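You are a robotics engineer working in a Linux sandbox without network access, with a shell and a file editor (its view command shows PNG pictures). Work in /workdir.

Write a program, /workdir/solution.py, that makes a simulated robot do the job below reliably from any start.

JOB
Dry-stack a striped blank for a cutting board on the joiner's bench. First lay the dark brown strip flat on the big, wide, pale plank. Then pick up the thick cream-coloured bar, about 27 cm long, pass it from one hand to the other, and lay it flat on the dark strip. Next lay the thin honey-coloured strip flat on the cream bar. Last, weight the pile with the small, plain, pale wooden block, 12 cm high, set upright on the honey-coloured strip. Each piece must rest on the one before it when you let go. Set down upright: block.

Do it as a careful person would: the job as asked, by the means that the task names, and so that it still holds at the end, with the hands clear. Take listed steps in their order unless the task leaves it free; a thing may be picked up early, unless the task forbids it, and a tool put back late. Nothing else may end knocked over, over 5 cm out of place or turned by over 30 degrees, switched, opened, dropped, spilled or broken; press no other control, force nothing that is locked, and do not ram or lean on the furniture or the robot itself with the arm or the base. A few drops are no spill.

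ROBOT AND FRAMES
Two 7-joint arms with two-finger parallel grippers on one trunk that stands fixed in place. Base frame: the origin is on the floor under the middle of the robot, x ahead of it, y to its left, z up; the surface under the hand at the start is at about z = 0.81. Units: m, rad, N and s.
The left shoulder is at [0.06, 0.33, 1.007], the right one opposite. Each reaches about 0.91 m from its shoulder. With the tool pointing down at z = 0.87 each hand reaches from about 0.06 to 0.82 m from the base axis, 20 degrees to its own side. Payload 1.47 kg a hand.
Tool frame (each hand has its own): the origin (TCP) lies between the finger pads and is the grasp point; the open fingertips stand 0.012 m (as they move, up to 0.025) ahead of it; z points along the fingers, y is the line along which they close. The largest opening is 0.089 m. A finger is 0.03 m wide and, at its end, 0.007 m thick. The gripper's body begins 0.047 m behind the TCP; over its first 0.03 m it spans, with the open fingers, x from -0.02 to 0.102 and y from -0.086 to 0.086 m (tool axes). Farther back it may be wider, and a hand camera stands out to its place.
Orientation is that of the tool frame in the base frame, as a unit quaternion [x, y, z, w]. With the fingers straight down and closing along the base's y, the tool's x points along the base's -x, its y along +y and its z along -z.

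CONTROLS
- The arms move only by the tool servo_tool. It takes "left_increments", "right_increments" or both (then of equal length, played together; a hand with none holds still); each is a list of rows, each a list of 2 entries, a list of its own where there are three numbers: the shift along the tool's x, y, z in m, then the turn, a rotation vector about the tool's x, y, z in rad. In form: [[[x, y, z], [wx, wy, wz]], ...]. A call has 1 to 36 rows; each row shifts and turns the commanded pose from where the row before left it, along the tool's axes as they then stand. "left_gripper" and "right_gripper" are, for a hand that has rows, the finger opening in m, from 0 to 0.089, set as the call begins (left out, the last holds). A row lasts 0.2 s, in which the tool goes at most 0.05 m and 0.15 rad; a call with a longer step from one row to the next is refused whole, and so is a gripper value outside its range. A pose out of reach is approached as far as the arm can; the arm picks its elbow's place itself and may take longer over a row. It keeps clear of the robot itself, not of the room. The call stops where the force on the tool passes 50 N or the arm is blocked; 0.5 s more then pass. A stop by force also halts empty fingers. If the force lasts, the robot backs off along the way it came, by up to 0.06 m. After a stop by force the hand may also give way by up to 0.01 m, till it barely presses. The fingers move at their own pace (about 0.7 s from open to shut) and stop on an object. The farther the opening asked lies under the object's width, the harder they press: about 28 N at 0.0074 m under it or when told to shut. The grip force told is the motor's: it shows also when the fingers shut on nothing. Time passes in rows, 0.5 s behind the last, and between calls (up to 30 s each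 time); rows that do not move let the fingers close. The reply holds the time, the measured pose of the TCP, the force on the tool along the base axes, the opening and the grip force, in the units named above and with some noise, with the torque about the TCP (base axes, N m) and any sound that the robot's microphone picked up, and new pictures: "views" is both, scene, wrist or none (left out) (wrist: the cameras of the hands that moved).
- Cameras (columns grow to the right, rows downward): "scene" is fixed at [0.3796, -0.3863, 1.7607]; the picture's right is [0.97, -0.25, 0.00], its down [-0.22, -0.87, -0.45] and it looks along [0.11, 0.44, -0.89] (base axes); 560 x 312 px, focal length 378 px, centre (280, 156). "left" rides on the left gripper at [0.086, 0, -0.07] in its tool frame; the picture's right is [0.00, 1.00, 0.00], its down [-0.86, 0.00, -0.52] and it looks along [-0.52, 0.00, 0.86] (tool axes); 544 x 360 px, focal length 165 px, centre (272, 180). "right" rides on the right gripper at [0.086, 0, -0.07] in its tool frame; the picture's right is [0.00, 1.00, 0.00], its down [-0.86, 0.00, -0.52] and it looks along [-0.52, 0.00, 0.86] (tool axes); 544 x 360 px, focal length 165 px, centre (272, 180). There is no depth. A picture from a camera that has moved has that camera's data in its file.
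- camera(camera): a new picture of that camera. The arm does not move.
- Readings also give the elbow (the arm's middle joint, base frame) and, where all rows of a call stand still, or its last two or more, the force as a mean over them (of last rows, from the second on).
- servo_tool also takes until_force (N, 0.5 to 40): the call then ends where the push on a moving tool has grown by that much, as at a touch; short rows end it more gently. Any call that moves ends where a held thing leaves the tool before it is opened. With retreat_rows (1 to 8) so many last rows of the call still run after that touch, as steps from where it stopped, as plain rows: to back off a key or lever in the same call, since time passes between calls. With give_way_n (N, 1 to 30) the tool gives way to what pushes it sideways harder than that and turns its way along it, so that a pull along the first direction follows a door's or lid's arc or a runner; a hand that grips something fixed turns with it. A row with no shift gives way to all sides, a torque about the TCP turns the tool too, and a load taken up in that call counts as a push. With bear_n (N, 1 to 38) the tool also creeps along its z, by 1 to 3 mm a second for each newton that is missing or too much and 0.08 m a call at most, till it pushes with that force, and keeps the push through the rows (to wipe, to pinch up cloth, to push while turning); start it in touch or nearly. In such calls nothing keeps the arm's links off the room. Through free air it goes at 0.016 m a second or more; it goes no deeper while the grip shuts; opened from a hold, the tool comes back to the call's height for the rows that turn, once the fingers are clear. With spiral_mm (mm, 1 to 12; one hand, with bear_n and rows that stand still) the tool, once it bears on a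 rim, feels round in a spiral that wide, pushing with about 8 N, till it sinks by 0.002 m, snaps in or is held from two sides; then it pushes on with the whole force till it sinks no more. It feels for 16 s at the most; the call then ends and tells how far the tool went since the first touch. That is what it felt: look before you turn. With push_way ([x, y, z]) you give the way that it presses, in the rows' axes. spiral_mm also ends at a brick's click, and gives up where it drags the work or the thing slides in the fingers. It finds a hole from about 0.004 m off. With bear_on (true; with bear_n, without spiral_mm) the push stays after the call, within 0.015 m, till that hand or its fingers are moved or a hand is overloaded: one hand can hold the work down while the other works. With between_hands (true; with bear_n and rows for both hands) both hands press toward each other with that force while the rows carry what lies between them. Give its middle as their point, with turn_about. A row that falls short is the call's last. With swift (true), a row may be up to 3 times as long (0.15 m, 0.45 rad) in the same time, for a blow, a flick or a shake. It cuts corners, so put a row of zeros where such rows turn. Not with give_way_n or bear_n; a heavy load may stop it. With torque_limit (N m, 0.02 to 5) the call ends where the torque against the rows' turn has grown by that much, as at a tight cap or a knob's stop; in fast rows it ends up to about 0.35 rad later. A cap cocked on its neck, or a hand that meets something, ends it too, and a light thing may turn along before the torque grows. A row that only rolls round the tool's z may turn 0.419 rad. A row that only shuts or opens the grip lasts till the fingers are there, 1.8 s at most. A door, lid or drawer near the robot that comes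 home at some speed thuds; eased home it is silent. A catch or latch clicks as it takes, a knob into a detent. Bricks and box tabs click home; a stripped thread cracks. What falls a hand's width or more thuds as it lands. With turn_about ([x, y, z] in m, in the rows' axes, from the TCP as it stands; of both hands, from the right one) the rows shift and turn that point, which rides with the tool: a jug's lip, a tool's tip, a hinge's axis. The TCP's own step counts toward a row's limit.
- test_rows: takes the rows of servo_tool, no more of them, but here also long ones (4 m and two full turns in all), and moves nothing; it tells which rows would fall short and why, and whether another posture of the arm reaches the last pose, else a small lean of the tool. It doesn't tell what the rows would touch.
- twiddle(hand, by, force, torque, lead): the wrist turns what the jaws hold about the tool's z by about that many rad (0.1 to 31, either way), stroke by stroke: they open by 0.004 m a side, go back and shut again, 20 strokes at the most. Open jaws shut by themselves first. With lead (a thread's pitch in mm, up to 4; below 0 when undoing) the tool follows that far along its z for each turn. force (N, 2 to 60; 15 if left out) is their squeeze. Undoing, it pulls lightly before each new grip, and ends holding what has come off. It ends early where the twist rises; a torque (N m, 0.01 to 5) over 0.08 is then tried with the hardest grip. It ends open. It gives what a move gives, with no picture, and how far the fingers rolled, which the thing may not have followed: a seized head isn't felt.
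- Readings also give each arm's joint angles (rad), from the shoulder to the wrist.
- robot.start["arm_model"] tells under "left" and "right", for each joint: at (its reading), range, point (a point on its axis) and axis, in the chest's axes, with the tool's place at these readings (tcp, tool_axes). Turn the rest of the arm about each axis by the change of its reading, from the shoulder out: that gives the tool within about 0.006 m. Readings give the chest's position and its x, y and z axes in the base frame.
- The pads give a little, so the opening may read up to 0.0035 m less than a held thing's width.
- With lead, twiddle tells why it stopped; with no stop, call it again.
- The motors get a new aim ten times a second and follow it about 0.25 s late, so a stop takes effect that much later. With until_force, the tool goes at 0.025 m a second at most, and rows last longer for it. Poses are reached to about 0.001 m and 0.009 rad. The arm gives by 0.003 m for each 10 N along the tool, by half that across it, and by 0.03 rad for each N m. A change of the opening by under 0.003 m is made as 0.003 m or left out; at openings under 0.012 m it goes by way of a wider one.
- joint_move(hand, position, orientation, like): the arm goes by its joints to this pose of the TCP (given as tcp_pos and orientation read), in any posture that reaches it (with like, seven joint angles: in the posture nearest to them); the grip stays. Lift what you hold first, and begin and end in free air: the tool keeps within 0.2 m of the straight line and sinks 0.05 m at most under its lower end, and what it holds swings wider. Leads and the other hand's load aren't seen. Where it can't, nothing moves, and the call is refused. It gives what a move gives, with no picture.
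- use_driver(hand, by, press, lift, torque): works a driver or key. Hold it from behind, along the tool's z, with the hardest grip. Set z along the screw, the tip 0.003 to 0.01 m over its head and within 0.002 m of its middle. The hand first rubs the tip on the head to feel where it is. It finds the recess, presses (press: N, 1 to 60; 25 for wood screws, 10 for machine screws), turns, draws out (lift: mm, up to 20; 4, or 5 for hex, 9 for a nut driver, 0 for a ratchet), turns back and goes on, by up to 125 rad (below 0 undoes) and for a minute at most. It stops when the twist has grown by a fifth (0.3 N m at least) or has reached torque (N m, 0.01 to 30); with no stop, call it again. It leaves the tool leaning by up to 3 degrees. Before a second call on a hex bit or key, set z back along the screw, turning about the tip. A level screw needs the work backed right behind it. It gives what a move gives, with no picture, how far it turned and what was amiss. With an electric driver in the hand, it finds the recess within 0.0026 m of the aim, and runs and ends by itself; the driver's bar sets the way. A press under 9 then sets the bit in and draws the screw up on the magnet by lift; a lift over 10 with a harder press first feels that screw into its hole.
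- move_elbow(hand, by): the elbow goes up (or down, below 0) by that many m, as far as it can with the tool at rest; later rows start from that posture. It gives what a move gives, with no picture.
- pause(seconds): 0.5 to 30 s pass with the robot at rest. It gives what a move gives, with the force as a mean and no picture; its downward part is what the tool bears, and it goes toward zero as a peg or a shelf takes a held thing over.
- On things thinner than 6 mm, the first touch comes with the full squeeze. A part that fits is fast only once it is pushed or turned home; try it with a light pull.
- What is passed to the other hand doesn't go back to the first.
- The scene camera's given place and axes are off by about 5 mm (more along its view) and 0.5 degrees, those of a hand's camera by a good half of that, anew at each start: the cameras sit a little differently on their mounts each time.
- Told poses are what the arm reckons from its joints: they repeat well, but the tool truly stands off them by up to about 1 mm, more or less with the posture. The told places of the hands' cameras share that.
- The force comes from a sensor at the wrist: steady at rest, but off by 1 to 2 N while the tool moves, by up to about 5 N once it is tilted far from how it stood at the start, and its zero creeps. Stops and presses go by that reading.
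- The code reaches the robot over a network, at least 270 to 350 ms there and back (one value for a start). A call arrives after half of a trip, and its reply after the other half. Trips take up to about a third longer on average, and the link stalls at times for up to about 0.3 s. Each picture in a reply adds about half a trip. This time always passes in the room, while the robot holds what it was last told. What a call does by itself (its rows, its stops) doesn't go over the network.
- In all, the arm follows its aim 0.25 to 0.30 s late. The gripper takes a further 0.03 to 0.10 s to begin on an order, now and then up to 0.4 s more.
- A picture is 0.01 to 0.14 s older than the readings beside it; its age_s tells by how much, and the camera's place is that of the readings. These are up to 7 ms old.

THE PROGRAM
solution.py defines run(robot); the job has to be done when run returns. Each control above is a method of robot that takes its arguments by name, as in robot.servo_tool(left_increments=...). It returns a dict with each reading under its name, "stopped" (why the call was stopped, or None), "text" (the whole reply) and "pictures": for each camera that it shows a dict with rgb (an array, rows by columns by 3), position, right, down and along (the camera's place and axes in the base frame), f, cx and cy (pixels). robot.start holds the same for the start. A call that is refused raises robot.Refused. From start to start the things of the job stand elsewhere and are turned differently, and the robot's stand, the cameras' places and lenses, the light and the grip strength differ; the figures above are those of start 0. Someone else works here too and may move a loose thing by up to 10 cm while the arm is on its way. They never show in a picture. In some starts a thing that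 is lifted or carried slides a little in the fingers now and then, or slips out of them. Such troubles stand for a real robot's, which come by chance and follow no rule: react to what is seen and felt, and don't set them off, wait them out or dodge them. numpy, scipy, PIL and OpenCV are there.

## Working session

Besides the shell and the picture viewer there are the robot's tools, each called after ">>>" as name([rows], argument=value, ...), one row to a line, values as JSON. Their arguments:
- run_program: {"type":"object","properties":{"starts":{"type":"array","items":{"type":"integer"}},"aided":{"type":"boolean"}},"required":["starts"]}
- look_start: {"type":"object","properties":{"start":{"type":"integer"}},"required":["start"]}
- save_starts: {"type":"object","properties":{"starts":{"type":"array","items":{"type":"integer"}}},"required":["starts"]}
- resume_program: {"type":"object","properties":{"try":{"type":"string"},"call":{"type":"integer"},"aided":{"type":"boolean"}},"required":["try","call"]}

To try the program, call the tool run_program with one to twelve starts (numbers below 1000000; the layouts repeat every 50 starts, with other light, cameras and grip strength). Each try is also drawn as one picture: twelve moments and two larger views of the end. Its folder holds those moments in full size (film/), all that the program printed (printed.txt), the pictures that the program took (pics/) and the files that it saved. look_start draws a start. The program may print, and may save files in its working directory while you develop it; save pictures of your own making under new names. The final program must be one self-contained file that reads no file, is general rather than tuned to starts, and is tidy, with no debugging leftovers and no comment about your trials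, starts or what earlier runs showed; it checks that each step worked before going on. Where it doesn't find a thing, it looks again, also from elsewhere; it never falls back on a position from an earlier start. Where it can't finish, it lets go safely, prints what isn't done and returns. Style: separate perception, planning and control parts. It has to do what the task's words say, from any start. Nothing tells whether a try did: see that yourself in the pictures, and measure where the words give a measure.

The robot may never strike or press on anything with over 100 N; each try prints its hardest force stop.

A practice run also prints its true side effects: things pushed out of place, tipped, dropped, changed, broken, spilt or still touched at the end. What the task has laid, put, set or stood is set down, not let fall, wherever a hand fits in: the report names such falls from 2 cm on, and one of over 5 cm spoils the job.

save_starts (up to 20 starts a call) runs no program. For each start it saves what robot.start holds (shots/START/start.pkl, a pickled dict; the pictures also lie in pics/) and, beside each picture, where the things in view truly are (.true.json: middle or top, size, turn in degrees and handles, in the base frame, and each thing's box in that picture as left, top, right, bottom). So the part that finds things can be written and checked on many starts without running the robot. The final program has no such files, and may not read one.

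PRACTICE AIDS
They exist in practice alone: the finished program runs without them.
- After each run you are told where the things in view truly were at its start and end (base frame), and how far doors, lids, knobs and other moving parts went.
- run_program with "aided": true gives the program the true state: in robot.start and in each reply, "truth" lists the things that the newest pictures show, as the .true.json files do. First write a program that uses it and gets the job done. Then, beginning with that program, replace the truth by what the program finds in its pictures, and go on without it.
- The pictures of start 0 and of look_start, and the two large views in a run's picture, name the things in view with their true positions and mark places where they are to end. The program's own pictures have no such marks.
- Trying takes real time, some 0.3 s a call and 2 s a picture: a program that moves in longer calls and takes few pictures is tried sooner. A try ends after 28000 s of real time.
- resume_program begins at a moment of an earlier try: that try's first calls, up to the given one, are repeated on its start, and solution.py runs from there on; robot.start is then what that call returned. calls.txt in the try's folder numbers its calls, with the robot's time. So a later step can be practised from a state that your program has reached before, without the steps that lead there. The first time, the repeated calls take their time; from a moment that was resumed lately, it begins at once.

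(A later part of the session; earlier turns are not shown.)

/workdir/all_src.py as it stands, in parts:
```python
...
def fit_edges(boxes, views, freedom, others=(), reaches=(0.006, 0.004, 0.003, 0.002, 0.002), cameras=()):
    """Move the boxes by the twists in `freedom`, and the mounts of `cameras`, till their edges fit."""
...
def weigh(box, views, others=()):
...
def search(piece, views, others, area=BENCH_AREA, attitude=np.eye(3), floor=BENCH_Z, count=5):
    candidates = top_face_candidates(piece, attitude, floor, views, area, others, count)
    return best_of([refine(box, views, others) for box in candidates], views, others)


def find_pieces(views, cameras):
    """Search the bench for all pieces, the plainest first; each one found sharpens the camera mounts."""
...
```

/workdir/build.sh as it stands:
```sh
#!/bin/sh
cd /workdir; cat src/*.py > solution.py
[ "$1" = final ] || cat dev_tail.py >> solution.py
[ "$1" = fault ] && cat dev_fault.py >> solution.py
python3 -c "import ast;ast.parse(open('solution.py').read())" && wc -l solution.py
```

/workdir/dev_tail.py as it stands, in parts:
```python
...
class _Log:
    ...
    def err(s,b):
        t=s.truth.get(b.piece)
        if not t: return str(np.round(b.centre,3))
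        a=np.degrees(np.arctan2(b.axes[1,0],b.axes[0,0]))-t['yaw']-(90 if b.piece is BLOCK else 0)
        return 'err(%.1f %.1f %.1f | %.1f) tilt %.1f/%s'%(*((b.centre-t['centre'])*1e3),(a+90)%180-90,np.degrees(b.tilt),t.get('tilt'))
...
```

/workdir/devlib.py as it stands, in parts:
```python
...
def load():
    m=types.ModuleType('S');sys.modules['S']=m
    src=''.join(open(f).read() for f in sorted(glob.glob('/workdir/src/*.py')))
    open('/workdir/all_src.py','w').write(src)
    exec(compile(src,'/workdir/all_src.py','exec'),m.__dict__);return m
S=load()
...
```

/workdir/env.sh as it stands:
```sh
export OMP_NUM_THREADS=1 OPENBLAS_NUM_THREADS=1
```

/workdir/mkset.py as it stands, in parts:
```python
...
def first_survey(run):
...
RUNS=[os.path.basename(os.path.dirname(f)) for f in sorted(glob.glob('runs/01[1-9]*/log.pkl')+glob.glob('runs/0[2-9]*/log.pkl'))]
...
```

```bash
cd /workdir && cat devlib.py dev_tail.py dev_fault.py ed.py t_103.py t_fall.py t_close.py lg.sh; ./build.sh
```

```text
import glob,pickle,importlib,types,sys,numpy as np,cv2
from scipy.spatial.transform import Rotation
def load():
    m=types.ModuleType('S');sys.modules['S']=m
    src=''.join(open(f).read() for f in sorted(glob.glob('/workdir/src/*.py')))
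    open('/workdir/all_src.py','w').write(src)
    exec(compile(src,'/workdir/all_src.py','exec'),m.__dict__);return m
S=load()
NAMES={'maple plank':S.PLANK,'walnut strip':S.WALNUT,'maple offcut':S.BAR,'oak strip':S.OAK,'beech block':S.BLOCK}
def true_boxes(things):
    o={}
    for t in things:
        if t['name'] in NAMES:
            p=NAMES[t['name']];o[p]=S.Box(p,S.pose_of(t['centre'],S.yaw_turn(np.radians(t['yaw']+(90 if p is S.BLOCK else 0)))))
    return o
def tool(r,h): return S.pose_of(r[h+'_tcp_pos'],Rotation.from_quat(r[h+'_orientation']).as_matrix())
def views_of(L,start=True):
    st=L[0][1];arms={h:S.Arm(h,st) for h in S.HANDS};cams={h:S.Camera() for h in S.HANDS};V=[]
    for tag,r in L[0 if start else 1:]:
        for h in S.HANDS:
            if h in r.get('pictures',{}):
                o=S.OTHER[h]
                sp=np.concatenate([arms[o].spheres(np.array(r[o+'_joint angles'])),S.placed_spheres(tool(r,o),S.hand_spheres(r[o+'_opening']))])
                v=S.View(cams[h],r['pictures'][h],tool(r,h),r[h+'_opening'],sp);v.rgb=r['pictures'][h]['rgb'];v.hand=h;V.append(v)
    return V,cams
def draw(v,boxes,k=1.0,mask=True,others=True):
    im=cv2.resize(v.rgb[:,:,::-1].copy(),None,fx=k,fy=k,interpolation=cv2.INTER_CUBIC)
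    if mask:
        c,_=cv2.findContours(cv2.resize((v.clear>.5).astype(np.uint8),im.shape[1::-1]),cv2.RETR_LIST,cv2.CHAIN_APPROX_SIMPLE);cv2.drawContours(im,c,-1,(255,100,0),1)
    for b in boxes:
        o=S.Outline.of(b,v,[x for x in boxes if x is not b and x.piece is not b.piece])
        for u in v.project(S.transform(b.pose,o.local))[0]: cv2.circle(im,tuple(np.round(((u+.5)*k-.5)*16).astype(int)),12,(0,255,0),-1,cv2.LINE_AA,4)
    return im
def err(b,t):
    a=np.degrees(np.arctan2(b.axes[1,0],b.axes[0,0])-np.arctan2(t.axes[1,0],t.axes[0,0]));a=(a+90)%180-90
    return '(%5.1f %5.1f %4.1f)'%(*((b.centre-t.centre)[:2]*1e3),a)

def fitted(n,pat='runs/005_start%d'):
    L=pickle.load(open(pat%n+'/log.pkl','rb'));V,cams=views_of(L,False)
    P,M,W=pickle.load(open(pat%n+'/fit.pkl','rb'))
    for c,m,w in zip(cams.values(),M,W): c.mount=m;c.white=w
    return L,V,[S.Box(p,x) for p,x in zip(S.PILE,P)]
def draw_map(Hm,things,k=4):
    im=cv2.applyColorMap(np.uint8(np.clip((Hm-S.BENCH_Z)/0.2*255,0,255)),cv2.COLORMAP_JET)*(Hm>0)[...,None].astype(np.uint8)
    im=cv2.resize(im,None,fx=k,fy=k,interpolation=cv2.INTER_NEAREST)
    for t in things:
        if 'size' not in t or t['centre'][2]>1.1 or t['centre'][2]<0.8: continue
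        c=np.array([[a*t['size'][0]/2,b*t['size'][1]/2,0] for a,b in ((-1,-1),(-1,1),(1,1),(1,-1))])@S.yaw_turn(np.radians(t['yaw'])).T+t['centre']
        cv2.polylines(im,[np.int32((c-S.Clutter.CORNER)[:,[1,0]]/0.01*k)],True,(255,255,255),1)
    return np.ascontiguousarray(im[::-1,::-1])
def load_log(run):
    L=pickle.load(open(f'runs/{run}/log.pkl','rb'))
    for _,_,r in L:
        for p in r.get('pictures',{}).values():
            if p['rgb'].ndim<3: p['rgb']=cv2.imdecode(p['rgb'],1)
    return L
def log_views(L):
    """index -> View, plus cameras; each view has .truth (boxes) and .state"""
    st=L[0][2];arms={h:S.Arm(h,st) for h in S.HANDS};cams={h:S.Camera() for h in S.HANDS};V={};r=st
    for i,(name,k,rep) in enumerate(L):
        if name!='camera': r=rep
        if name=='camera':
            h=k['camera'];o=S.OTHER[h]
            V[i]=(lambda h=h,o=o,r=r,rep=rep:_mk(cams,arms,h,o,r,rep))
    return V,cams
def _mk(cams,arms,h,o,r,rep):
    sp=np.concatenate([arms[o].spheres(np.array(r[o+'_joint angles'])),S.placed_spheres(tool(r,o),S.hand_spheres(r[o+'_opening']))])
    v=S.View(cams[h],rep['pictures'][h],tool(r,h),min(r[h+'_opening'],.089),sp);v.rgb=rep['pictures'][h]['rgb'];v.hand=h;v.state=r;v.things=rep.get('truth') or [];v.truth=true_boxes(v.things);return v


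# ---- development logging (not part of the final program)
import pickle as _pk, time as _time, traceback as _tb
_NAMES={'maple plank':PLANK,'walnut strip':WALNUT,'maple offcut':BAR,'oak strip':OAK,'beech block':BLOCK}
class _Log:
    def __init__(s,robot):
        s.r=robot;s.start=robot.start;s.Refused=robot.Refused;s.L=[('start',{},robot.start)];s.truth={};s.f=open('dev.txt','w');s.note(robot.start)
    def note(s,r):
        for t in r.get('truth') or []:
            if t['name'] in _NAMES:
                p=_NAMES[t['name']];o=s.truth.get(p);s.truth[p]=t
                if o and np.linalg.norm(np.subtract(o['centre'],t['centre']))>.004 and p not in [q for q,_ in _job.held.values()] :
                    s.say('TRUTH',p.name,o['centre'],o['yaw'],'->',t['centre'],t['yaw'],t.get('tilt'))
    def say(s,*a): print(len(s.L)-1,*a,file=s.f,flush=True)
    def __getattr__(s,name):
        def call(**k):
            r=getattr(s.r,name)(**k);s.L.append((name,k,r));s.note(r)
            if name=='servo_tool':
                h='left' if 'left_increments' in k else 'right'
                s.say(' .',h[0],len(k[h+'_increments']),{a:b for a,b in k.items() if 'incr' not in a} or '',np.round(r[h+'_tcp_pos'],3),'F',np.round(r[h+'_contact_force'],1),'op %.4f %.0fN'%(r[h+'_opening'],r[h+'_grasp_force']),'t%.0f'%r['time_s'],r['stopped'] or '',r.get('sound') or '')
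            if name=='pause': s.say(' p',*[np.round(r[h+k],2) for h in HANDS for k in('_contact_force','_ft_torque') if r[h+'_opening']<.0885 or r[h+'_tcp_pos'][2]<1.05])
            if name=='joint_move': s.say(' j',k['hand'][0],np.round(r[k['hand']+'_joint angles'],2),'t%.0f'%r['time_s'],r['stopped'] or '')
            return r
        return call
    def err(s,b):
        t=s.truth.get(b.piece)
        if not t: return str(np.round(b.centre,3))
        a=np.degrees(np.arctan2(b.axes[1,0],b.axes[0,0]))-t['yaw']-(90 if b.piece is BLOCK else 0)
        return 'err(%.1f %.1f %.1f | %.1f) tilt %.1f/%s'%(*((b.centre-t['centre'])*1e3),(a+90)%180-90,np.degrees(b.tilt),t.get('tilt'))
_SN=[]
def _snap(name):
    old=globals()[name]
    def new(*a,**k):
        j=_job;_SN.append(dict(i=len(_log.L)-1,fn=name,boxes={p.name:b.pose for p,b in j.boxes.items()},held={h:(p.name,dict(g.__dict__)) for h,(p,g) in j.held.items()},laid=[p.name for p in j.laid],front=j.front,H=np.float32(j.clutter.heights)));return old(*a,**k)
    globals()[name]=new
_snap('plan_pick');_snap('plan_put')
def _describe(g,box):
    f=(box.pose@g.pose);lean=np.degrees(np.arccos(min(1,-f[2,2])))
    return 'w%.0f+%.0f off%+.0f lean%.0f cam%s'%(g.width*1e3,(g.opening-g.width)*1e3,g.pose[0,3]*1e3,lean,'T' if f[2,0]>.01 else 'U' if f[2,0]<-.01 else '-')
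def _wrap(name,report,owner=None):
    old=getattr(owner,name) if owner else globals()[name]
    def new(*a,**k):
        t=_time.process_time();r=old(*a,**k);text=report(r,*a,**k)
        if text: _log.say(name,text,'[%.1fs]'%(_time.process_time()-t))
        return r
    setattr(owner,name,new) if owner else globals().__setitem__(name,new)
_ev=lambda e:'e%.2f t%.2f s%.2f =%.2f'%(e.edges,e.tint,e.seen,e.score)
_wrap('find_pieces',lambda r,v,c:'; '.join(_log.err(b)+' '+_ev(weigh(b,v,[o for o in r if o is not b])) for b in r))
_wrap('relocate',lambda r,b,v,o,*a,**k:'%s %dv moved %.1f %s %s'%(b.piece.name,len(v),gap_between(b,r[0])*1e3,_log.err(r[0]),_ev(r[1])))
Job.sight.__defaults__=(relocate,)
_wrap('nudge',lambda r,b,v,o:'%s moved %.1f %s %s'%(b.piece.name,gap_between(b,r[0])*1e3,_log.err(r[0]),_ev(r[1])))
_wrap('bench_front',lambda r,*a:'%.3f'%r)
_wrap('find_fallen',lambda r,p,v,o,a:'%s %s %s'%(p.name,_log.err(r[0]),_ev(r[1])))
_wrap('plan_pick',lambda r,s,h,ro,la,b,*a,**k:'%s %s %.1f %s'%(b.piece.name,h,r.cost,r.grasp and _describe(r.grasp,b)))
_wrap('plan_drag',lambda r,s,ro,b,sh:'%.1f %s'%(r.cost,np.round(sh,3)))
_wrap('plan_put',lambda r,*a,**k:'%.1f'%r.cost)
_wrap('plan_travel',lambda r,*a,**k:r.cost>1.5 and '%.1f'%r.cost)
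_wrap('check_grip',lambda r,j,h,v:v and '%s %s %s'%(h,_log.err(j.in_hand(h)),_ev(weigh(j.in_hand(h),v,j.others(j.held[h][0])))),Job)
MAX_SETBACKS=6
def run(robot):
    global _log,_job,print
    _log=_Log(robot);_job=Job(_log);_p=print
    print=lambda *a,**k:_p(*a,**k) if k else (_p(*a),_log.say('##',*a))
    try: _job.run()
    except Exception: _log.say(_tb.format_exc());raise
    finally:
        _log.say('cpu %.0f'%_time.process_time())
        for _,_,r in _log.L:
            for p in r.get('pictures',{}).values(): p['rgb']=cv2.imencode('.png',np.ascontiguousarray(p['rgb']))[1]
        _pk.dump(_SN,open('snap.pkl','wb'))
        _pk.dump(_log.L,open('log.pkl','wb'))

# ---- fault injection (development only): let go of pieces part way through their carry
def _inject():
    old=Job.carry;st={}
    def carry(j,hand,spots,offer=False):
        if not st:
            rng=np.random.default_rng(int(abs(np.sum(j.body.robot.start['left_joint angles']))*1e6));st['rng']=rng
            st['todo']=[(BLOCK,False),[(WALNUT,False),(BAR,True),(BAR,False),(OAK,False)][rng.integers(4)]]
        piece,grasp=j.held[hand];rng=st['rng']
        if (piece,offer) not in st['todo']: return old(j,hand,spots,offer)
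        st['todo'].remove((piece,offer))
        plan=plan_put(j.rehearsal(hand),hand,j.room(hand),piece,grasp,j.spots(j.in_hand(hand)),offer)
        k=max(2,int(len(plan.path)*rng.uniform(.2,1.1)));j.body.follow(hand,plan.path[:k],CARRY_PACE)
        if piece is BLOCK and j.body.pose(hand)[0,3]<j.front+.3:
            a=rng.uniform(0,6.3);j.body.go(hand,twisted(j.body.pose(hand),np.array([0,0,.012,.35*np.cos(a),.35*np.sin(a),0])),CARRY_PACE)
        j.body.set_fingers(hand,WIDE_OPEN);_log.say('FAULT',piece.name,np.round(j.in_hand(hand).centre,3))
        raise Trouble('injected slip')
    Job.carry=carry
_inject()
MAX_SETBACKS=10
def sub(path,old,new,count=1):
    path=path if path.endswith('.py') else __import__('glob').glob(f'/workdir/src/{path}_*.py')[0]
    s=open(path).read();assert s.count(old)>=1,(path,old);open(path,'w').write(s.replace(old,new,count))
def between(path,a,b,new):
    path=path if path.endswith('.py') else __import__('glob').glob(f'/workdir/src/{path}_*.py')[0]
    s=open(path).read();i=s.index(a);j=s.index(b,i) if b else len(s);open(path,'w').write(s[:i]+new+s[j:])
from t_close import *
from mont import mont
run=sys.argv[1];last=int(sys.argv[2])
ev=lambda e:'e%.2f t%.2f s%.2f=%.2f'%(e.edges,e.tint,e.seen,e.score)
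L,V,cams=calibrated(run)
idx=[k for k in sorted(V) if k<=last][-12:];vs=[V[k]() for k in idx];tb={}
for v in vs: tb.update(v.truth)
oth=[b for p,b in tb.items() if p is not S.BLOCK];b=S.refine(tb[S.BLOCK],vs,oth)
print(err(b,tb[S.BLOCK]),ev(S.weigh(b,vs,oth)),[c.mount.round(4) for c in cams.values()])
T=[]
for v in vs:
    print(v.hand,ev(S.weigh(b,[v],oth)),parts(b,v,oth))
    u=v.project(b.centre)[0].astype(int)
    if 0<u[0]<544 and 0<u[1]<360:
        for im in (draw(v,[],3,False),draw(v,[b],3,False)):
            T.append(cv2.getRectSubPix(im,(330,330),tuple(map(float,u*3))))
mont(T,'v/a.png',6,1.0)
for c in S.top_face_candidates(S.BLOCK,np.eye(3),S.BENCH_Z,vs,S.BENCH_AREA,oth,8):
    r=S.refine(c,vs,oth);print(err(c,tb[S.BLOCK]),err(r,tb[S.BLOCK]),ev(S.weigh(r,vs,oth)))
"""find_fallen after setbacks in logged runs: RUN:call:PIECE ..."""
from t_close import *
import time,re
ev=lambda e:'e%.2f t%.2f s%.2f=%.2f'%(e.edges,e.tint,e.seen,e.score)
rng=np.random.default_rng(1)
for a in sys.argv[1:]:
    run,last,name=a.split(':');last=int(last);L,V,cams=calibrated(run)
    idx=[k for k in sorted(V) if k<=last][-12:];vs=[V[k]() for k in idx];tb={}
    for k in sorted(V):
        if k<=last: tb.update(true_boxes(L[k][2].get('truth') or []))
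    p=getattr(S,name);oth=[x for x in tb.values() if x.piece is not p];t=time.time()
    guess=tb[p].at(S.shifted(tb[p].pose,np.append(rng.uniform(-.08,.08,2),0)))
    b,e=S.find_fallen(p,vs,oth,S.area_round(guess,S.FALL_REACH));print(a,err(b,tb[p]),'dz %.1f tilt %.1f lean %.1f'%((b.centre-tb[p].centre)[2]*1e3,np.degrees(b.tilt),np.degrees(np.arccos(min(1,abs(b.axes[2,b.vertical]))))),ev(e),'%.0fs'%(time.time()-t),flush=True)
"""Evidence of true and displaced beliefs in logged single views."""
from devlib import *
rng=np.random.default_rng(0)
def calibrated(run):
    L=load_log(run);V,cams=log_views(L);idx=sorted(V)
    f=f'runs/{run}/cal.pkl'
    first=[V[i]() for i in idx[:12]]
    if not __import__('os').path.exists(f):
        S.find_pieces(first,list(cams.values()));pickle.dump([c.mount for c in cams.values()],open(f,'wb'))
    for c,m in zip(cams.values(),pickle.load(open(f,'rb'))): c.mount=m
    S.balance_white(first)
    return L,V,cams
def parts(box,v,others):
    o=S.Outline.of(box,v,others);s=o.strength(v,box.pose)
    return ' '.join('%.2f/%-3d'%(s[o.follows==a].mean() if (o.follows==a).any() else 0,(o.follows==a).sum()) for a in range(3))
if __name__=='__main__':
    run=sys.argv[1];L,V,cams=calibrated(run);piece=getattr(S,sys.argv[2])
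    for i in map(int,sys.argv[3:]):
        v=V[i]();tb=v.truth;b=tb[piece];oth=[x for x in tb.values() if x is not b]
        f,=S.fit_edges([b],[v],S.ON_A_SURFACE,oth);e=S.weigh(f,[v],oth)
        r,e2=S.relocate(b,[v],oth)
        print(i,'true',err(f,b),parts(f,v,oth),'e%.2f t%.2f s%.2f'%(e.edges,e.tint,e.seen),'| reloc',err(r,b),'%.2f'%e2.score)
        o=[]
        for d in ((.05,0),(-.05,0),(0,.05),(0,-.025),(.03,.03)):
            g=b.at(S.shifted(b.pose,b.axes@(*d,0)));f,=S.fit_edges([g],[v],S.ON_A_SURFACE,oth);e=S.weigh(f,[v],oth);o.append('e%.2f t%.2f'%(e.edges,e.tint))
        print('      ghosts',*o,sep=' | ')
# compact dev log without survey moves: lg.sh RUN [from] [to]
awk -v a=${2:-0} -v b=${3:-9999} '$1+0>=a && $1+0<=b' runs/$1/dev.txt | grep -v "gripper': 0.089} .*N t[0-9]* *$" | grep -v '^[0-9]*  j .*t[0-9]* *$' | sed "s/np.float64//; s/; the commanded pose is now the measured one//; s/'left_gripper'/g/; s/'right_gripper'/g/; s/ tilt 0.0\/0//; s/the force on the tool changed by as much as was asked/TOUCH/; s/  */ /g" | cut -c1-190
1797 solution.py
```

```bash
cd /workdir && . ./env.sh && cat > b_find.py <<'E'
"""find_pieces over the benchmark."""
from mkset import *
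part=int(sys.argv[1]);runs=sys.argv[2:] or RUNS
for run in (runs[part::2] if part<2 else runs):
    vs,cams,tb=first_survey(run);C=list(cams.values());t=time.time()
    F=S.find_pieces(vs,C);dt=time.time()-t
    sc=[S.weigh(b,vs,[o for o in F if o is not b]).score for b in F]
    print(run,' '.join('%s%.2f'%(err(b,tb[b.piece]),s) for b,s in zip(F,sc)),'%.0fs'%dt,flush=True)
E
(python3 b_find.py 0 > v/f0.txt & python3 b_find.py 1 > v/f1.txt; wait); sort v/f0.txt v/f1.txt | tee v/find_base.txt
```

```text
011_start10 (  0.5  -1.8  0.3)0.60 (  2.5  -1.9  0.2)0.51 (  3.1  -3.0  0.2)0.51 (  2.1  -0.7 -0.1)0.51 (  3.0   0.6  1.2)0.40 22s
011_start14 (  0.2  -1.5 -0.0)0.59 ( -0.1  -0.7 -0.2)0.48 ( -0.6  -0.9  0.1)0.52 ( -0.6  -0.8  0.3)0.41 (  0.1  -0.5  0.1)0.41 20s
011_start25 (  0.3  -0.4  0.3)0.66 (  0.1  -0.0  0.2)0.56 (  0.3  -0.3  0.1)0.58 ( -0.0  -0.2  0.3)0.47 (  0.9  -0.1  0.2)0.49 19s
011_start30 (  0.5   0.6  0.2)0.65 (  1.7   1.6  0.1)0.51 (  2.1   2.0  0.1)0.53 (  0.6   2.1  0.4)0.45 (  0.6   2.3  0.4)0.46 20s
012_start0 ( -0.7  -0.7 -0.1)0.65 ( -0.7  -0.8 -0.1)0.53 ( -1.1  -0.8  0.3)0.56 ( -1.3  -0.3 -0.0)0.50 ( -0.8   0.1  1.5)0.49 19s
012_start2 (  0.8   0.6 -0.4)0.63 ( -0.5   0.5 -0.1)0.51 ( -0.5   0.3 -0.1)0.53 ( -0.2   0.2  0.0)0.47 (  1.3   0.4 -0.4)0.47 19s
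012_start26 (  0.6  -1.0  0.1)0.65 (  0.6  -0.6 -0.1)0.56 (  0.7  -0.6 -0.3)0.60 (  0.6  -0.2  0.5)0.49 (  0.6  -0.0  0.9)0.51 19s
012_start38 (  1.2  -0.6 -0.0)0.61 (  0.6  -0.1 -0.3)0.53 (  0.1  -0.1 -0.2)0.55 (  0.1  -1.0 -0.1)0.47 (  0.6  -1.2 -1.0)0.51 21s
013_start11 (  0.7  -0.8  0.0)0.65 ( -0.2  -0.2 -0.2)0.53 (  0.7  -0.4 -0.2)0.61 ( -0.2  -0.3  0.0)0.48 (  0.8  -0.3  0.7)0.49 19s
013_start4 (  0.5   0.1 -0.0)0.63 ( -0.2   0.7  0.0)0.52 ( -0.2   0.6 -0.2)0.56 ( -0.6   0.2  0.1)0.48 ( -0.1   0.1  0.0)0.44 19s
013_start5 (  1.1  -0.2 -0.3)0.67 (  0.1  -0.3 -0.2)0.59 ( -0.1  -0.5 -0.2)0.60 ( -0.2  -0.6 -0.1)0.48 (  0.5  -0.7  0.6)0.49 17s
013_start7 ( -0.9  -1.1  0.2)0.61 ( -0.7  -0.5  0.2)0.53 (  0.0  -0.3  0.1)0.56 ( -1.4  -0.1  0.3)0.46 ( -0.9   0.0  0.6)0.54 18s
014_start1 (  0.2  -0.4  0.1)0.65 (  0.3  -0.4 -0.1)0.52 (  0.5  -0.7 -0.1)0.58 (  0.2  -0.1  0.2)0.48 (  1.0   0.5  0.1)0.44 21s
014_start12 (  1.5  -1.3 -0.1)0.65 ( -0.1  -0.4 -0.2)0.55 (  0.8  -0.7 -0.2)0.59 ( -0.1  -1.0 -0.0)0.49 (  0.7  -1.1  0.5)0.50 20s
014_start13 (  2.8   0.7  0.1)0.56 (  1.3   1.3 -0.1)0.52 (  1.5   0.9 -0.3)0.55 (  2.9   0.8  0.3)0.52 (  3.5   2.4  1.0)0.41 20s
014_start15 ( -0.6  -1.1  0.1)0.64 ( -0.8  -0.4 -0.1)0.49 ( -0.6  -0.6  0.1)0.58 ( -1.7  -0.1  0.3)0.44 ( -1.2  -0.4  0.6)0.40 23s
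014_start8 ( -0.3  -1.8  0.6)0.63 ( -0.3   0.8 -0.1)0.48 (  1.6   0.5  0.0)0.54 ( -0.8   0.2  0.6)0.48 (  0.0   1.5  1.7)0.49 20s
015_start16 (  1.7  -0.7  0.2)0.63 ( -0.1   0.2  0.2)0.51 ( -0.3  -0.4 -0.2)0.57 ( -0.5  -1.1  0.3)0.52 ( -0.0  -1.2  0.9)0.45 23s
015_start18 (  0.2  -0.4 -0.1)0.65 ( -0.6   0.5 -0.2)0.54 ( -0.4   0.4 -0.3)0.61 ( -0.3  -0.6 -0.4)0.52 ( -0.8  -0.8  1.3)0.45 21s
015_start19 (  0.2  -1.9  0.4)0.63 (  2.0  -1.9  0.2)0.57 (  3.9  -2.7  0.4)0.58 (  2.7  -0.3  0.6)0.43 (  2.0   0.4  0.4)0.48 23s
015_start20 (  0.2  -0.6  0.3)0.65 (  0.2  -0.3 -0.2)0.53 (  0.5  -0.4  0.0)0.58 ( -0.2   0.3  0.4)0.44 ( -0.0   0.2  0.6)0.44 19s
015_start21 (  0.5  -0.4  0.1)0.62 (  1.0  -0.0  0.0)0.56 (  0.9   0.3  0.1)0.56 (  0.1   0.5  0.3)0.52 ( -0.2   0.6  1.7)0.47 21s
015_start23 ( -0.4  -0.8  0.1)0.66 ( -1.0  -0.3 -0.1)0.55 ( -0.3  -0.6 -0.0)0.60 ( -1.0  -0.5  0.1)0.53 ( -0.9  -0.4  0.4)0.53 18s
015_start24 (  0.8  -0.4  0.3)0.67 ( -0.4  -0.4 -0.2)0.54 (  0.3  -0.4  0.5)0.60 ( -0.2  -0.8  0.4)0.52 (  0.2  -0.7  1.0)0.45 21s
015_start27 (  0.8  -3.8  0.4)0.61 (  2.9  -3.2  0.3)0.46 (  3.6  -4.3  0.4)0.48 (  2.5  -1.1  0.2)0.47 (  0.8  -0.6 -0.2)0.40 20s
015_start28 (  0.3  -0.5  0.1)0.62 ( -0.0   0.1  0.0)0.54 (  0.4   0.1  0.0)0.59 (  0.1  -0.2  0.2)0.55 ( -0.7  -0.2  0.7)0.49 20s
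015_start29 ( -0.5  -0.4  0.1)0.64 ( -0.8   0.0  0.0)0.54 ( -0.3  -0.0  0.0)0.58 ( -1.0   0.1  0.6)0.53 ( -1.2   0.1  0.4)0.47 20s
015_start31 (  1.2  -0.4  0.4)0.65 (  0.8  -0.3 -0.7)0.56 (  0.5  -0.3 -0.2)0.55 (  0.5  -0.6  0.2)0.47 (  1.3   0.1  1.5)0.49 24s
015_start6 ( -1.1   0.3 -0.2)0.62 ( -1.1   0.4  0.1)0.55 ( -1.1   0.0  0.0)0.62 ( -0.9   0.3 -0.1)0.50 ( -0.5   0.5 -0.0)0.50 24s
016_start103 (  2.3  -1.7 -0.0)0.63 (  1.4  -0.9  0.0)0.46 (  2.1  -0.2 -0.2)0.51 (  0.7  -0.9 -0.3)0.44 (-74.1 462.6 46.5)0.33 25s
016_start109 (  0.7  -1.1  0.3)0.62 ( -0.0  -0.9 -0.1)0.52 ( -0.3  -0.6 -0.3)0.57 (  0.1  -1.0 -0.3)0.51 (  0.4  -0.7  0.3)0.50 26s
016_start17 (  0.9  -0.1  0.4)0.62 ( -1.2   0.1 -0.2)0.55 ( -0.7   0.2 -0.1)0.59 ( -1.2  -0.3  0.1)0.47 ( -2.1   0.4  0.1)0.37 24s
016_start32 (  0.0  -0.1  0.1)0.65 ( 24.2   0.5 -0.2)0.53 (  0.0   0.2 -0.0)0.62 ( -0.5   0.1  0.0)0.53 ( -0.2  -0.6 -0.1)0.53 24s
016_start33 ( -0.0   0.7  0.0)0.66 ( -0.3   1.5 -0.0)0.49 ( -0.5   1.7  0.0)0.54 ( -1.5   1.8  0.4)0.44 ( -0.6   0.6  1.5)0.43 24s
016_start34 (  0.3  -1.2 -0.0)0.67 ( -0.5  -0.5 -0.1)0.58 ( -0.4  -1.0  0.4)0.56 ( -0.8  -0.9  0.1)0.51 ( -0.3  -1.0  0.8)0.51 23s
016_start35 (  2.2  -1.8 -0.2)0.65 (  1.0  -1.1 -0.3)0.45 (  0.3  -0.4 -0.1)0.49 ( -1.1  -0.8  0.0)0.46 ( -0.8  -3.0  0.9)0.44 26s
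016_start36 ( -0.4  -1.1  0.4)0.65 (  0.3  -1.3  0.1)0.55 (  0.7  -1.5  0.1)0.57 (  0.6  -0.8  0.0)0.48 (  0.1  -0.1  1.2)0.45 21s
016_start37 ( -0.1  -0.6  0.3)0.66 (  0.5  -0.2 -0.0)0.54 (  0.8  -0.4  0.2)0.57 ( -0.1   0.2  0.3)0.46 (  0.2  -0.2  0.5)0.52 20s
016_start39 ( -0.2  -1.1  0.4)0.65 ( -1.0   0.2 -0.1)0.50 (  0.7  -0.2 -0.1)0.59 ( -1.2  -0.2  0.1)0.46 ( -0.3  -0.3  1.0)0.44 19s
```

```bash
cd /workdir && . ./env.sh && cat > x_cal.py <<'E'
"""Local minima of the mount fit: restart variants."""
from mkset import *
runs=sys.argv[1:]
def total(F,vs): return [S.weigh(b,vs,[o for o in F if o is not b]).score for b in F]
for run in runs:
    vs,cams,tb=first_survey(run);C=list(cams.values());M=pickle.load(open(f'runs/{run}/set.pkl','rb'))['mounts']
    found=[];print(run,'true mounts',[(m*1e3).round(1).tolist() for m in M])
    for piece in S.PILE:
        box,_=S.search(piece,vs,found);now=[c.mount for c in C];res=[]
        for name,m0,reaches in (('keep',now,(0.006,0.005,0.004,0.003,0.002,0.002) if found else S.WIDE_REACHES+(0.006,0.005,0.004,0.003,0.002,0.002)),('zero8',[np.zeros(6)]*2,(.008,.006,.005,.004,.003,.002,.002)),('zero12',[np.zeros(6)]*2,S.WIDE_REACHES+(.006,.005,.004,.003,.002,.002)),('keep12',now,S.WIDE_REACHES+(.006,.005,.004,.003,.002,.002))):
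            for c,m in zip(C,m0): c.mount=m
            t=time.time();F=S.fit_edges([*found,box],vs,S.ON_A_SURFACE,cameras=C,reaches=reaches);dt=time.time()-t
            sc=total(F,vs);res.append((sum(sc),F,[c.mount for c in C]))
            print('  ',piece.name[:5],name,'%.3f'%np.mean(sc),err(F[-1],tb[piece]),[((c.mount-m)*1e3).round().astype(int).tolist() for c,m in zip(C,M)],'%.1fs'%dt)
        _,found,ms=max(res,key=lambda r:r[0])
        for c,m in zip(C,ms): c.mount=m
E
(python3 x_cal.py 016_start103 015_start27 011_start10 > v/f0.txt & python3 x_cal.py 016_start35 014_start13 016_start17 > v/f1.txt; wait); cat v/f0.txt v/f1.txt
```

```text
016_start103 true mounts [[4.1, 1.9, 1.5, 8.2, 4.1, -1.8], [0.7, 0.5, -2.6, -0.3, 0.8, -3.3]]
   plank keep 0.640 (  1.9  -1.9  0.1) [[-4, 0, 1, -1, 3, 2], [-1, 2, 4, 4, 4, 1]] 0.3s
   plank zero8 0.640 (  1.9  -1.9  0.1) [[-4, 0, 1, -1, 3, 2], [-1, 2, 4, 4, 4, 1]] 0.2s
   plank zero12 0.640 (  1.9  -1.9  0.1) [[-4, 0, 1, -1, 3, 2], [-1, 2, 4, 4, 4, 1]] 0.3s
   plank keep12 0.640 (  1.9  -1.9  0.1) [[-4, 0, 1, -1, 3, 2], [-1, 2, 4, 4, 4, 1]] 0.3s
   dark  keep 0.548 (  1.3  -0.9  0.1) [[-4, 0, 1, 0, 3, 3], [-1, 2, 3, 6, 4, 1]] 0.4s
   dark  zero8 0.549 (  1.3  -0.9  0.1) [[-4, 0, 1, 0, 3, 3], [-1, 2, 3, 6, 4, 1]] 0.4s
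   dark  zero12 0.565 (  1.1  -0.1  0.2) [[-1, -1, 0, -4, 1, -1], [-1, 2, 1, 5, 4, 0]] 0.8s
   dark  keep12 0.583 (  1.1   0.3  0.0) [[0, -3, -1, -7, 1, -3], [0, 2, 1, 5, 3, 0]] 0.8s
   cream keep 0.599 (  1.9   0.0 -0.2) [[1, -2, -1, -6, 1, -4], [0, 1, 0, 1, 0, 0]] 0.6s
   cream zero8 0.534 (  1.8  -0.1 -0.2) [[-4, 0, 1, 0, 2, 3], [0, 1, 2, 4, 2, 2]] 1.0s
   cream zero12 0.598 (  1.9  -0.0 -0.2) [[1, -2, -1, -6, 1, -4], [0, 1, 0, 2, 0, 0]] 1.3s
   cream keep12 0.598 (  1.9  -0.0 -0.2) [[1, -2, -1, -6, 1, -4], [0, 1, 0, 2, 0, 0]] 0.9s
   honey keep 0.576 (  1.0   0.8 -0.2) [[1, -2, -1, -6, 1, -4], [0, 0, 0, 0, 0, 0]] 1.1s
   honey zero8 0.509 (  0.7  -0.7 -0.4) [[-4, 0, 1, -2, 2, 3], [0, 1, 2, 2, 0, 2]] 1.4s
   honey zero12 0.576 (  1.0   0.8 -0.2) [[1, -2, -1, -6, 1, -4], [0, 0, 0, 0, 0, 0]] 1.7s
   honey keep12 0.576 (  1.0   0.8 -0.2) [[1, -2, -1, -6, 1, -4], [0, 0, 0, 0, 0, 0]] 1.8s
   block keep 0.551 (  0.0   1.0  1.1) [[1, -2, -1, -6, 1, -4], [0, 0, 0, -1, -1, 0]] 1.7s
   block zero8 0.531 ( -0.1   1.1  1.1) [[0, -1, 0, -2, 0, -1], [0, 0, 0, 0, 0, 0]] 1.2s
   block zero12 0.551 (  0.0   1.0  1.1) [[1, -2, -1, -6, 1, -4], [0, 0, 0, -1, -1, 0]] 1.7s
   block keep12 0.551 (  0.0   1.0  1.1) [[1, -2, -1, -6, 1, -4], [0, 0, 0, -1, -1, 0]] 1.8s
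015_start27 true mounts [[-0.4, -0.0, -2.0, -0.1, -0.1, -3.8], [1.1, -0.9, -0.8, 0.5, 9.3, -6.4]]
   plank keep 0.542 (  2.1  -1.5  0.2) [[-1, 2, 1, 1, 2, 0], [1, 2, -4, -6, -4, -3]] 0.3s
   plank zero8 0.478 (  2.8  -1.5  0.5) [[-5, -2, -2, -7, 4, 8], [1, 2, -1, -5, -2, -3]] 0.2s
   plank zero12 0.542 (  2.1  -1.5  0.2) [[-1, 2, 1, 1, 2, 0], [1, 2, -4, -6, -4, -3]] 0.3s
   plank keep12 0.542 (  2.1  -1.5  0.2) [[-1, 2, 1, 1, 2, 0], [1, 2, -4, -6, -4, -3]] 0.3s
   dark  keep 0.488 (  5.7  -1.6  0.2) [[0, 0, 0, 1, 0, -3], [1, 0, -5, -9, -6, -4]] 0.4s
   dark  zero8 0.506 (  6.7  -0.3  0.1) [[1, 0, 0, 1, -1, 0], [0, 0, -1, 0, 1, 1]] 0.6s
   dark  zero12 0.506 (  6.7  -0.3  0.1) [[1, 0, 0, 1, -1, 0], [0, 0, -1, 0, 1, 1]] 0.5s
   dark  keep12 0.506 (  2.1  -2.1  0.3) [[1, 0, 0, 2, 0, -4], [1, 1, -5, -8, -5, -5]] 0.6s
   cream keep 0.500 (  3.3  -3.6  0.2) [[0, 1, 1, 2, 0, -6], [1, 0, -3, -10, -5, -6]] 0.8s
   cream zero8 0.530 (  0.2  -0.6  0.0) [[1, 0, 0, 0, -1, 0], [0, 0, -1, 1, -1, 1]] 0.6s
   cream zero12 0.530 (  0.2  -0.6  0.0) [[1, 0, 0, 1, -1, 0], [0, 0, -1, 1, -1, 1]] 1.0s
   cream keep12 0.500 (  3.3  -3.6  0.2) [[0, 1, 1, 2, 0, -6], [1, 0, -3, -10, -5, -6]] 0.9s
   honey keep 0.520 (  0.2  -0.2 -0.2) [[0, 0, 0, 0, 0, 0], [0, 1, 0, 2, 0, 0]] 0.9s
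   honey zero8 0.520 (  0.2  -0.2 -0.2) [[0, 0, 0, 0, 0, 0], [0, 1, 0, 2, 0, 0]] 1.3s
   honey zero12 0.520 (  0.2  -0.2 -0.2) [[0, 0, 0, 0, 0, 0], [0, 1, 0, 2, 0, 0]] 1.5s
   honey keep12 0.520 (  0.2  -0.2 -0.2) [[0, 0, 0, 0, 0, 0], [0, 1, 0, 2, 0, 0]] 1.5s
   block keep 0.538 (  0.1   0.2  0.0) [[0, 0, 0, 0, 0, 0], [0, 0, 0, 0, 0, 0]] 1.3s
   block zero8 0.538 (  0.1   0.2  0.0) [[0, 0, 0, 0, 0, 0], [0, 0, 0, 0, 0, 0]] 1.5s
   block zero12 0.538 (  0.1   0.2  0.0) [[0, 0, 0, 0, 0, 0], [0, 0, 0, 0, 0, 0]] 2.7s
   block keep12 0.538 (  0.1   0.2  0.0) [[0, 0, 0, 0, 0, 0], [0, 0, 0, 0, 0, 0]] 2.3s
011_start10 true mounts [[-1.6, -0.3, -3.6, -1.4, 0.3, -5.5], [4.5, -2.9, 7.4, -9.9, -8.2, -4.7]]
   plank keep 0.604 (  1.9  -2.3  0.2) [[-2, 2, 2, 5, 0, 1], [-3, 4, 1, 4, 8, -1]] 0.4s
   plank zero8 0.594 (  1.5  -0.9  0.2) [[0, 0, 2, -1, 2, 0], [-3, 4, -1, 5, 8, 0]] 0.2s
   plank zero12 0.604 (  1.9  -2.3  0.2) [[-2, 2, 2, 5, 0, 1], [-3, 4, 1, 4, 8, -1]] 0.4s
   plank keep12 0.604 (  1.9  -2.3  0.2) [[-2, 2, 2, 5, 0, 1], [-3, 4, 1, 4, 8, -1]] 0.4s
   dark  keep 0.564 (  2.3  -1.6  0.2) [[0, 0, 0, 1, 0, -3], [-2, 3, 0, 2, 6, -2]] 0.3s
   dark  zero8 0.564 (  2.3  -1.6  0.2) [[0, 0, 0, 0, 0, -3], [-2, 3, 0, 2, 6, -2]] 0.6s
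   dark  zero12 0.564 (  2.3  -1.5  0.2) [[0, 0, 0, 1, 0, -3], [-2, 3, 0, 2, 6, -2]] 0.8s
   dark  keep12 0.564 (  2.4  -1.6  0.2) [[0, 0, 0, 1, 0, -3], [-2, 3, 0, 2, 6, -2]] 0.8s
   cream keep 0.556 (  4.7  -3.3  0.3) [[0, 0, 0, 1, 1, -5], [-2, 3, 2, 1, 6, -4]] 0.7s
   cream zero8 0.555 (  4.8  -3.3  0.3) [[0, 0, 0, 1, 1, -5], [-2, 3, 2, 1, 6, -4]] 0.9s
   cream zero12 0.555 (  4.7  -3.3  0.3) [[0, 0, 0, 1, 1, -5], [-2, 3, 2, 1, 6, -4]] 1.3s
   cream keep12 0.555 (  4.7  -3.3  0.3) [[0, 0, 0, 1, 1, -5], [-2, 3, 2, 1, 6, -4]] 1.3s
   honey keep 0.535 (  2.3  -0.5 -0.1) [[0, 0, 0, 1, 0, -2], [-1, 2, -1, 3, 0, -1]] 0.9s
   honey zero8 0.511 (  2.4  -0.2 -0.1) [[0, 0, 0, 1, 0, -3], [-1, 3, -1, 6, 0, 0]] 1.2s
   honey zero12 0.535 (  2.2  -0.5 -0.1) [[0, 0, 0, 1, 0, -2], [-1, 2, -1, 3, 0, -1]] 1.9s
   honey keep12 0.535 (  2.2  -0.5 -0.1) [[0, 0, 0, 1, 0, -2], [-1, 2, -1, 3, 0, -1]] 1.8s
   block keep 0.508 (  3.0   0.7  1.2) [[0, 0, 0, 1, 0, -2], [-1, 3, 0, 4, 1, -3]] 0.9s
   block zero8 0.504 (  0.6   1.3 -1.5) [[0, 0, 0, 1, 1, -1], [0, 1, -1, 0, -1, 0]] 1.4s
   block zero12 0.506 (  0.2   1.4 -1.1) [[0, 0, 0, 0, 0, -1], [0, 0, 0, -1, -1, 0]] 1.7s
   block keep12 0.508 (  0.3   1.3 -1.0) [[0, 0, 0, 0, 0, 0], [0, 0, 0, -1, -1, 0]] 2.1s
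016_start35 true mounts [[1.9, 4.5, -2.5, 3.5, 0.0, -6.5], [-0.2, 1.2, 0.8, 0.8, 0.6, -3.6]]
   plank keep 0.669 (  1.5  -0.9 -0.1) [[-4, 1, 3, 2, 0, 4], [0, 0, 1, 0, 1, 3]] 0.4s
   plank zero8 0.670 (  1.5  -0.8 -0.1) [[-3, 1, 3, 2, 0, 4], [0, 0, 1, -1, 0, 3]] 0.3s
   plank zero12 0.669 (  1.5  -0.9 -0.1) [[-4, 1, 3, 2, 0, 4], [0, 0, 1, 0, 1, 3]] 0.3s
   plank keep12 0.669 (  1.5  -0.9 -0.1) [[-4, 1, 3, 2, 0, 4], [0, 0, 1, 0, 1, 3]] 0.3s
   dark  keep 0.554 (  0.9  -0.9 -0.5) [[-4, 0, 3, -1, -3, 7], [0, 0, 1, -1, 1, 4]] 0.5s
   dark  zero8 0.575 (  1.5  -0.3 -0.2) [[0, -1, 1, -2, -2, -2], [0, 0, 0, -1, 1, 0]] 0.7s
   dark  zero12 0.575 (  1.5  -0.4 -0.1) [[1, -1, 1, -2, -2, -3], [-1, 1, 1, 0, 2, -1]] 0.8s
   dark  keep12 0.575 (  1.5  -0.4 -0.1) [[1, -1, 1, -2, -2, -3], [-1, 1, 1, 0, 2, -1]] 0.7s
   cream keep 0.573 (  0.3  -0.9  0.0) [[1, 0, 0, 0, -1, -2], [0, 0, 0, 0, 1, -1]] 0.6s
   cream zero8 0.573 (  0.2  -0.9  0.0) [[1, 0, 0, 0, -1, -2], [0, 1, 1, 1, 1, -1]] 0.9s
   cream zero12 0.572 (  0.2  -0.9  0.0) [[1, 0, 0, 0, -1, -2], [-1, 1, 1, 1, 2, -1]] 1.5s
   cream keep12 0.572 (  0.2  -0.9  0.0) [[1, 0, 0, 0, -1, -2], [-1, 1, 1, 1, 2, -1]] 1.6s
   honey keep 0.553 ( -0.6   0.0  0.2) [[0, 0, 0, 1, 0, 0], [0, 1, 0, 2, -1, 0]] 1.0s
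   honey zero8 0.553 ( -0.6   0.0  0.2) [[0, 0, 0, 1, 0, 1], [0, 1, 0, 2, -1, 0]] 1.1s
   honey zero12 0.553 ( -0.6   0.0  0.2) [[0, 0, 0, 1, 0, 0], [0, 1, 0, 2, -1, 0]] 1.3s
   honey keep12 0.553 ( -0.6   0.0  0.2) [[0, 0, 0, 1, 0, 0], [0, 1, 0, 2, -1, 0]] 1.5s
   block keep 0.550 (  0.3   0.3  0.9) [[0, 0, 0, 0, 0, 0], [0, 0, 0, 0, 0, 0]] 1.0s
   block zero8 0.550 (  0.3   0.3  0.9) [[0, 0, 0, 0, 0, 0], [0, 0, 0, 0, 0, 0]] 1.3s
   block zero12 0.550 (  0.3   0.3  0.9) [[0, 0, 0, 0, 0, 0], [0, 0, 0, 0, 0, 0]] 2.1s
   block keep12 0.550 (  0.3   0.3  0.9) [[0, 0, 0, 0, 0, 0], [0, 0, 0, 0, 0, 0]] 2.0s
014_start13 true mounts [[3.8, -2.8, 3.9, 1.0, -3.3, -6.6], [1.6, -0.0, 3.0, 3.5, 0.9, -11.4]]
   plank keep 0.629 (  5.7   1.5 -0.2) [[-2, 4, 3, -5, 2, 9], [1, 0, 2, -1, 3, 11]] 0.3s
   plank zero8 0.632 (  5.7   2.3 -0.2) [[-2, 4, 4, -4, 2, 9], [2, 0, 2, -1, 4, 11]] 0.2s
   plank zero12 0.629 (  5.7   1.5 -0.2) [[-2, 4, 3, -5, 2, 9], [1, 0, 2, -1, 3, 11]] 0.3s
   plank keep12 0.629 (  5.7   1.5 -0.2) [[-2, 4, 3, -5, 2, 9], [1, 0, 2, -1, 3, 11]] 0.3s
   dark  keep 0.558 (  1.7   2.4 -0.2) [[0, 1, 1, -10, -1, 5], [0, 0, 0, 2, 1, 12]] 0.3s
   dark  zero8 0.488 (  4.5   0.2  0.3) [[0, 2, -5, -6, -8, -2], [1, 1, -5, -7, -5, 2]] 0.6s
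   dark  zero12 0.542 (  5.6   1.7 -0.0) [[0, 2, 1, -7, 0, 2], [-2, 0, -1, -2, 8, 12]] 0.6s
   dark  keep12 0.559 (  1.7   2.3 -0.3) [[1, 1, 1, -10, -1, 5], [0, 0, -1, 2, 1, 12]] 0.6s
   cream keep 0.543 (  1.9   1.1 -0.2) [[0, 1, 0, -10, 0, 4], [0, 1, 1, 3, 1, 10]] 0.6s
   cream zero8 0.542 (  1.9   1.1 -0.2) [[0, 1, 0, -10, 0, 4], [0, 1, 1, 3, 1, 10]] 0.8s
   cream zero12 0.543 (  1.9   1.1 -0.2) [[0, 1, 0, -10, 0, 4], [0, 1, 1, 3, 1, 10]] 1.2s
   cream keep12 0.542 (  1.8   1.1 -0.2) [[0, 1, 0, -10, 0, 4], [0, 1, 1, 3, 1, 10]] 1.2s
   honey keep 0.532 (  3.4   0.9  0.3) [[2, 3, 0, -5, -1, 5], [0, 1, 0, 4, 0, 10]] 1.1s
   honey zero8 0.532 (  3.4   1.0  0.3) [[2, 3, 0, -5, -1, 5], [0, 1, 0, 3, 0, 10]] 1.2s
   honey zero12 0.532 (  3.4   0.9  0.3) [[2, 3, 0, -5, -1, 5], [0, 1, 0, 3, 0, 10]] 1.5s
   honey keep12 0.532 (  3.4   1.0  0.3) [[2, 3, 0, -5, -1, 5], [0, 1, 0, 4, 0, 10]] 1.5s
   block keep 0.510 (  3.7   2.5  1.0) [[2, 3, -1, -4, -1, 6], [1, -1, 0, 0, -1, 10]] 1.4s
   block zero8 0.502 (  1.8   1.0  2.4) [[1, 2, -1, -6, -1, 6], [0, 0, 1, 2, 0, 8]] 1.8s
   block zero12 0.498 (  1.4   0.9  2.4) [[1, 1, 0, -7, -1, 4], [0, 0, 1, 3, 0, 7]] 2.1s
   block keep12 0.501 (  1.5   0.8  2.5) [[1, 2, -1, -7, -1, 5], [0, 0, 1, 3, 0, 8]] 2.3s
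016_start17 true mounts [[-0.3, 0.2, -0.7, 1.0, 1.6, 3.1], [0.3, 0.2, 4.4, 1.0, 4.7, 3.9]]
   plank keep 0.644 (  0.2  -2.0  0.7) [[0, -1, -1, -1, 1, -7], [-4, 1, -5, -6, -1, -3]] 0.4s
   plank zero8 0.645 (  0.2  -1.9  0.7) [[0, -1, -1, -1, 1, -7], [-3, 1, -5, -6, -1, -3]] 0.3s
   plank zero12 0.644 (  0.2  -2.0  0.7) [[0, -1, -1, -1, 1, -7], [-4, 1, -5, -6, -1, -3]] 0.4s
   plank keep12 0.644 (  0.2  -2.0  0.7) [[0, -1, -1, -1, 1, -7], [-4, 1, -5, -6, -1, -3]] 0.4s
   dark  keep 0.600 (  0.8  -1.2  0.1) [[-1, -1, -1, -1, 1, -5], [-1, 2, -2, -5, 0, -8]] 0.4s
   dark  zero8 0.601 (  0.8  -1.2  0.1) [[-1, -1, -1, -1, 1, -5], [-1, 2, -2, -6, 0, -8]] 0.4s
   dark  zero12 0.601 (  0.2  -0.7 -0.1) [[0, -1, -1, -1, 0, -3], [-2, 1, 1, 0, 6, -3]] 0.6s
   dark  keep12 0.600 (  0.7  -1.2  0.1) [[-1, -1, -1, -1, 1, -5], [-1, 2, -2, -5, 0, -8]] 0.9s
   cream keep 0.598 ( -0.4   0.7  0.0) [[0, -1, 0, -2, 0, -1], [-2, 1, 0, 0, 5, -1]] 0.7s
   cream zero8 0.587 (  0.5  -0.9  0.2) [[-1, -1, 0, -1, 1, -4], [0, 1, -2, -7, -1, -7]] 0.7s
   cream zero12 0.598 ( -0.4   0.7  0.0) [[0, -1, 0, -2, 0, -1], [-2, 1, 0, 0, 5, -1]] 1.2s
   cream keep12 0.598 ( -0.4   0.7  0.0) [[0, -1, 0, -2, 0, -1], [-2, 1, 0, 0, 5, -1]] 1.1s
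   honey keep 0.568 ( -1.3   0.1 -0.1) [[0, 0, 0, -1, 0, 0], [-1, 0, 0, 0, 2, 0]] 1.0s
   honey zero8 0.557 ( -1.5  -0.5  0.0) [[0, -1, -1, -1, -1, 1], [3, 0, -3, -1, -11, -3]] 0.9s
   honey zero12 0.568 ( -1.2   0.1 -0.1) [[0, 0, 0, -1, 0, 0], [0, 0, 0, -1, 1, 0]] 1.4s
   honey keep12 0.568 ( -1.3   0.1 -0.1) [[0, 0, 0, -1, 0, 0], [-1, 0, 0, 0, 2, 0]] 1.2s
   block keep 0.544 ( -0.6  -0.4  0.9) [[0, 0, 0, 0, 0, 0], [0, 0, 0, 0, 0, 0]] 1.1s
   block zero8 0.543 ( -0.7  -0.4  0.8) [[0, 0, 0, 0, 0, 0], [0, 0, 0, 0, -1, 0]] 1.1s
   block zero12 0.544 ( -0.6  -0.4  0.9) [[0, 0, 0, 0, 0, 0], [0, 0, 0, 0, 0, 0]] 1.7s
   block keep12 0.544 ( -0.6  -0.4  0.9) [[0, 0, 0, 0, 0, 0], [0, 0, 0, 0, 0, 0]] 1.9s
```

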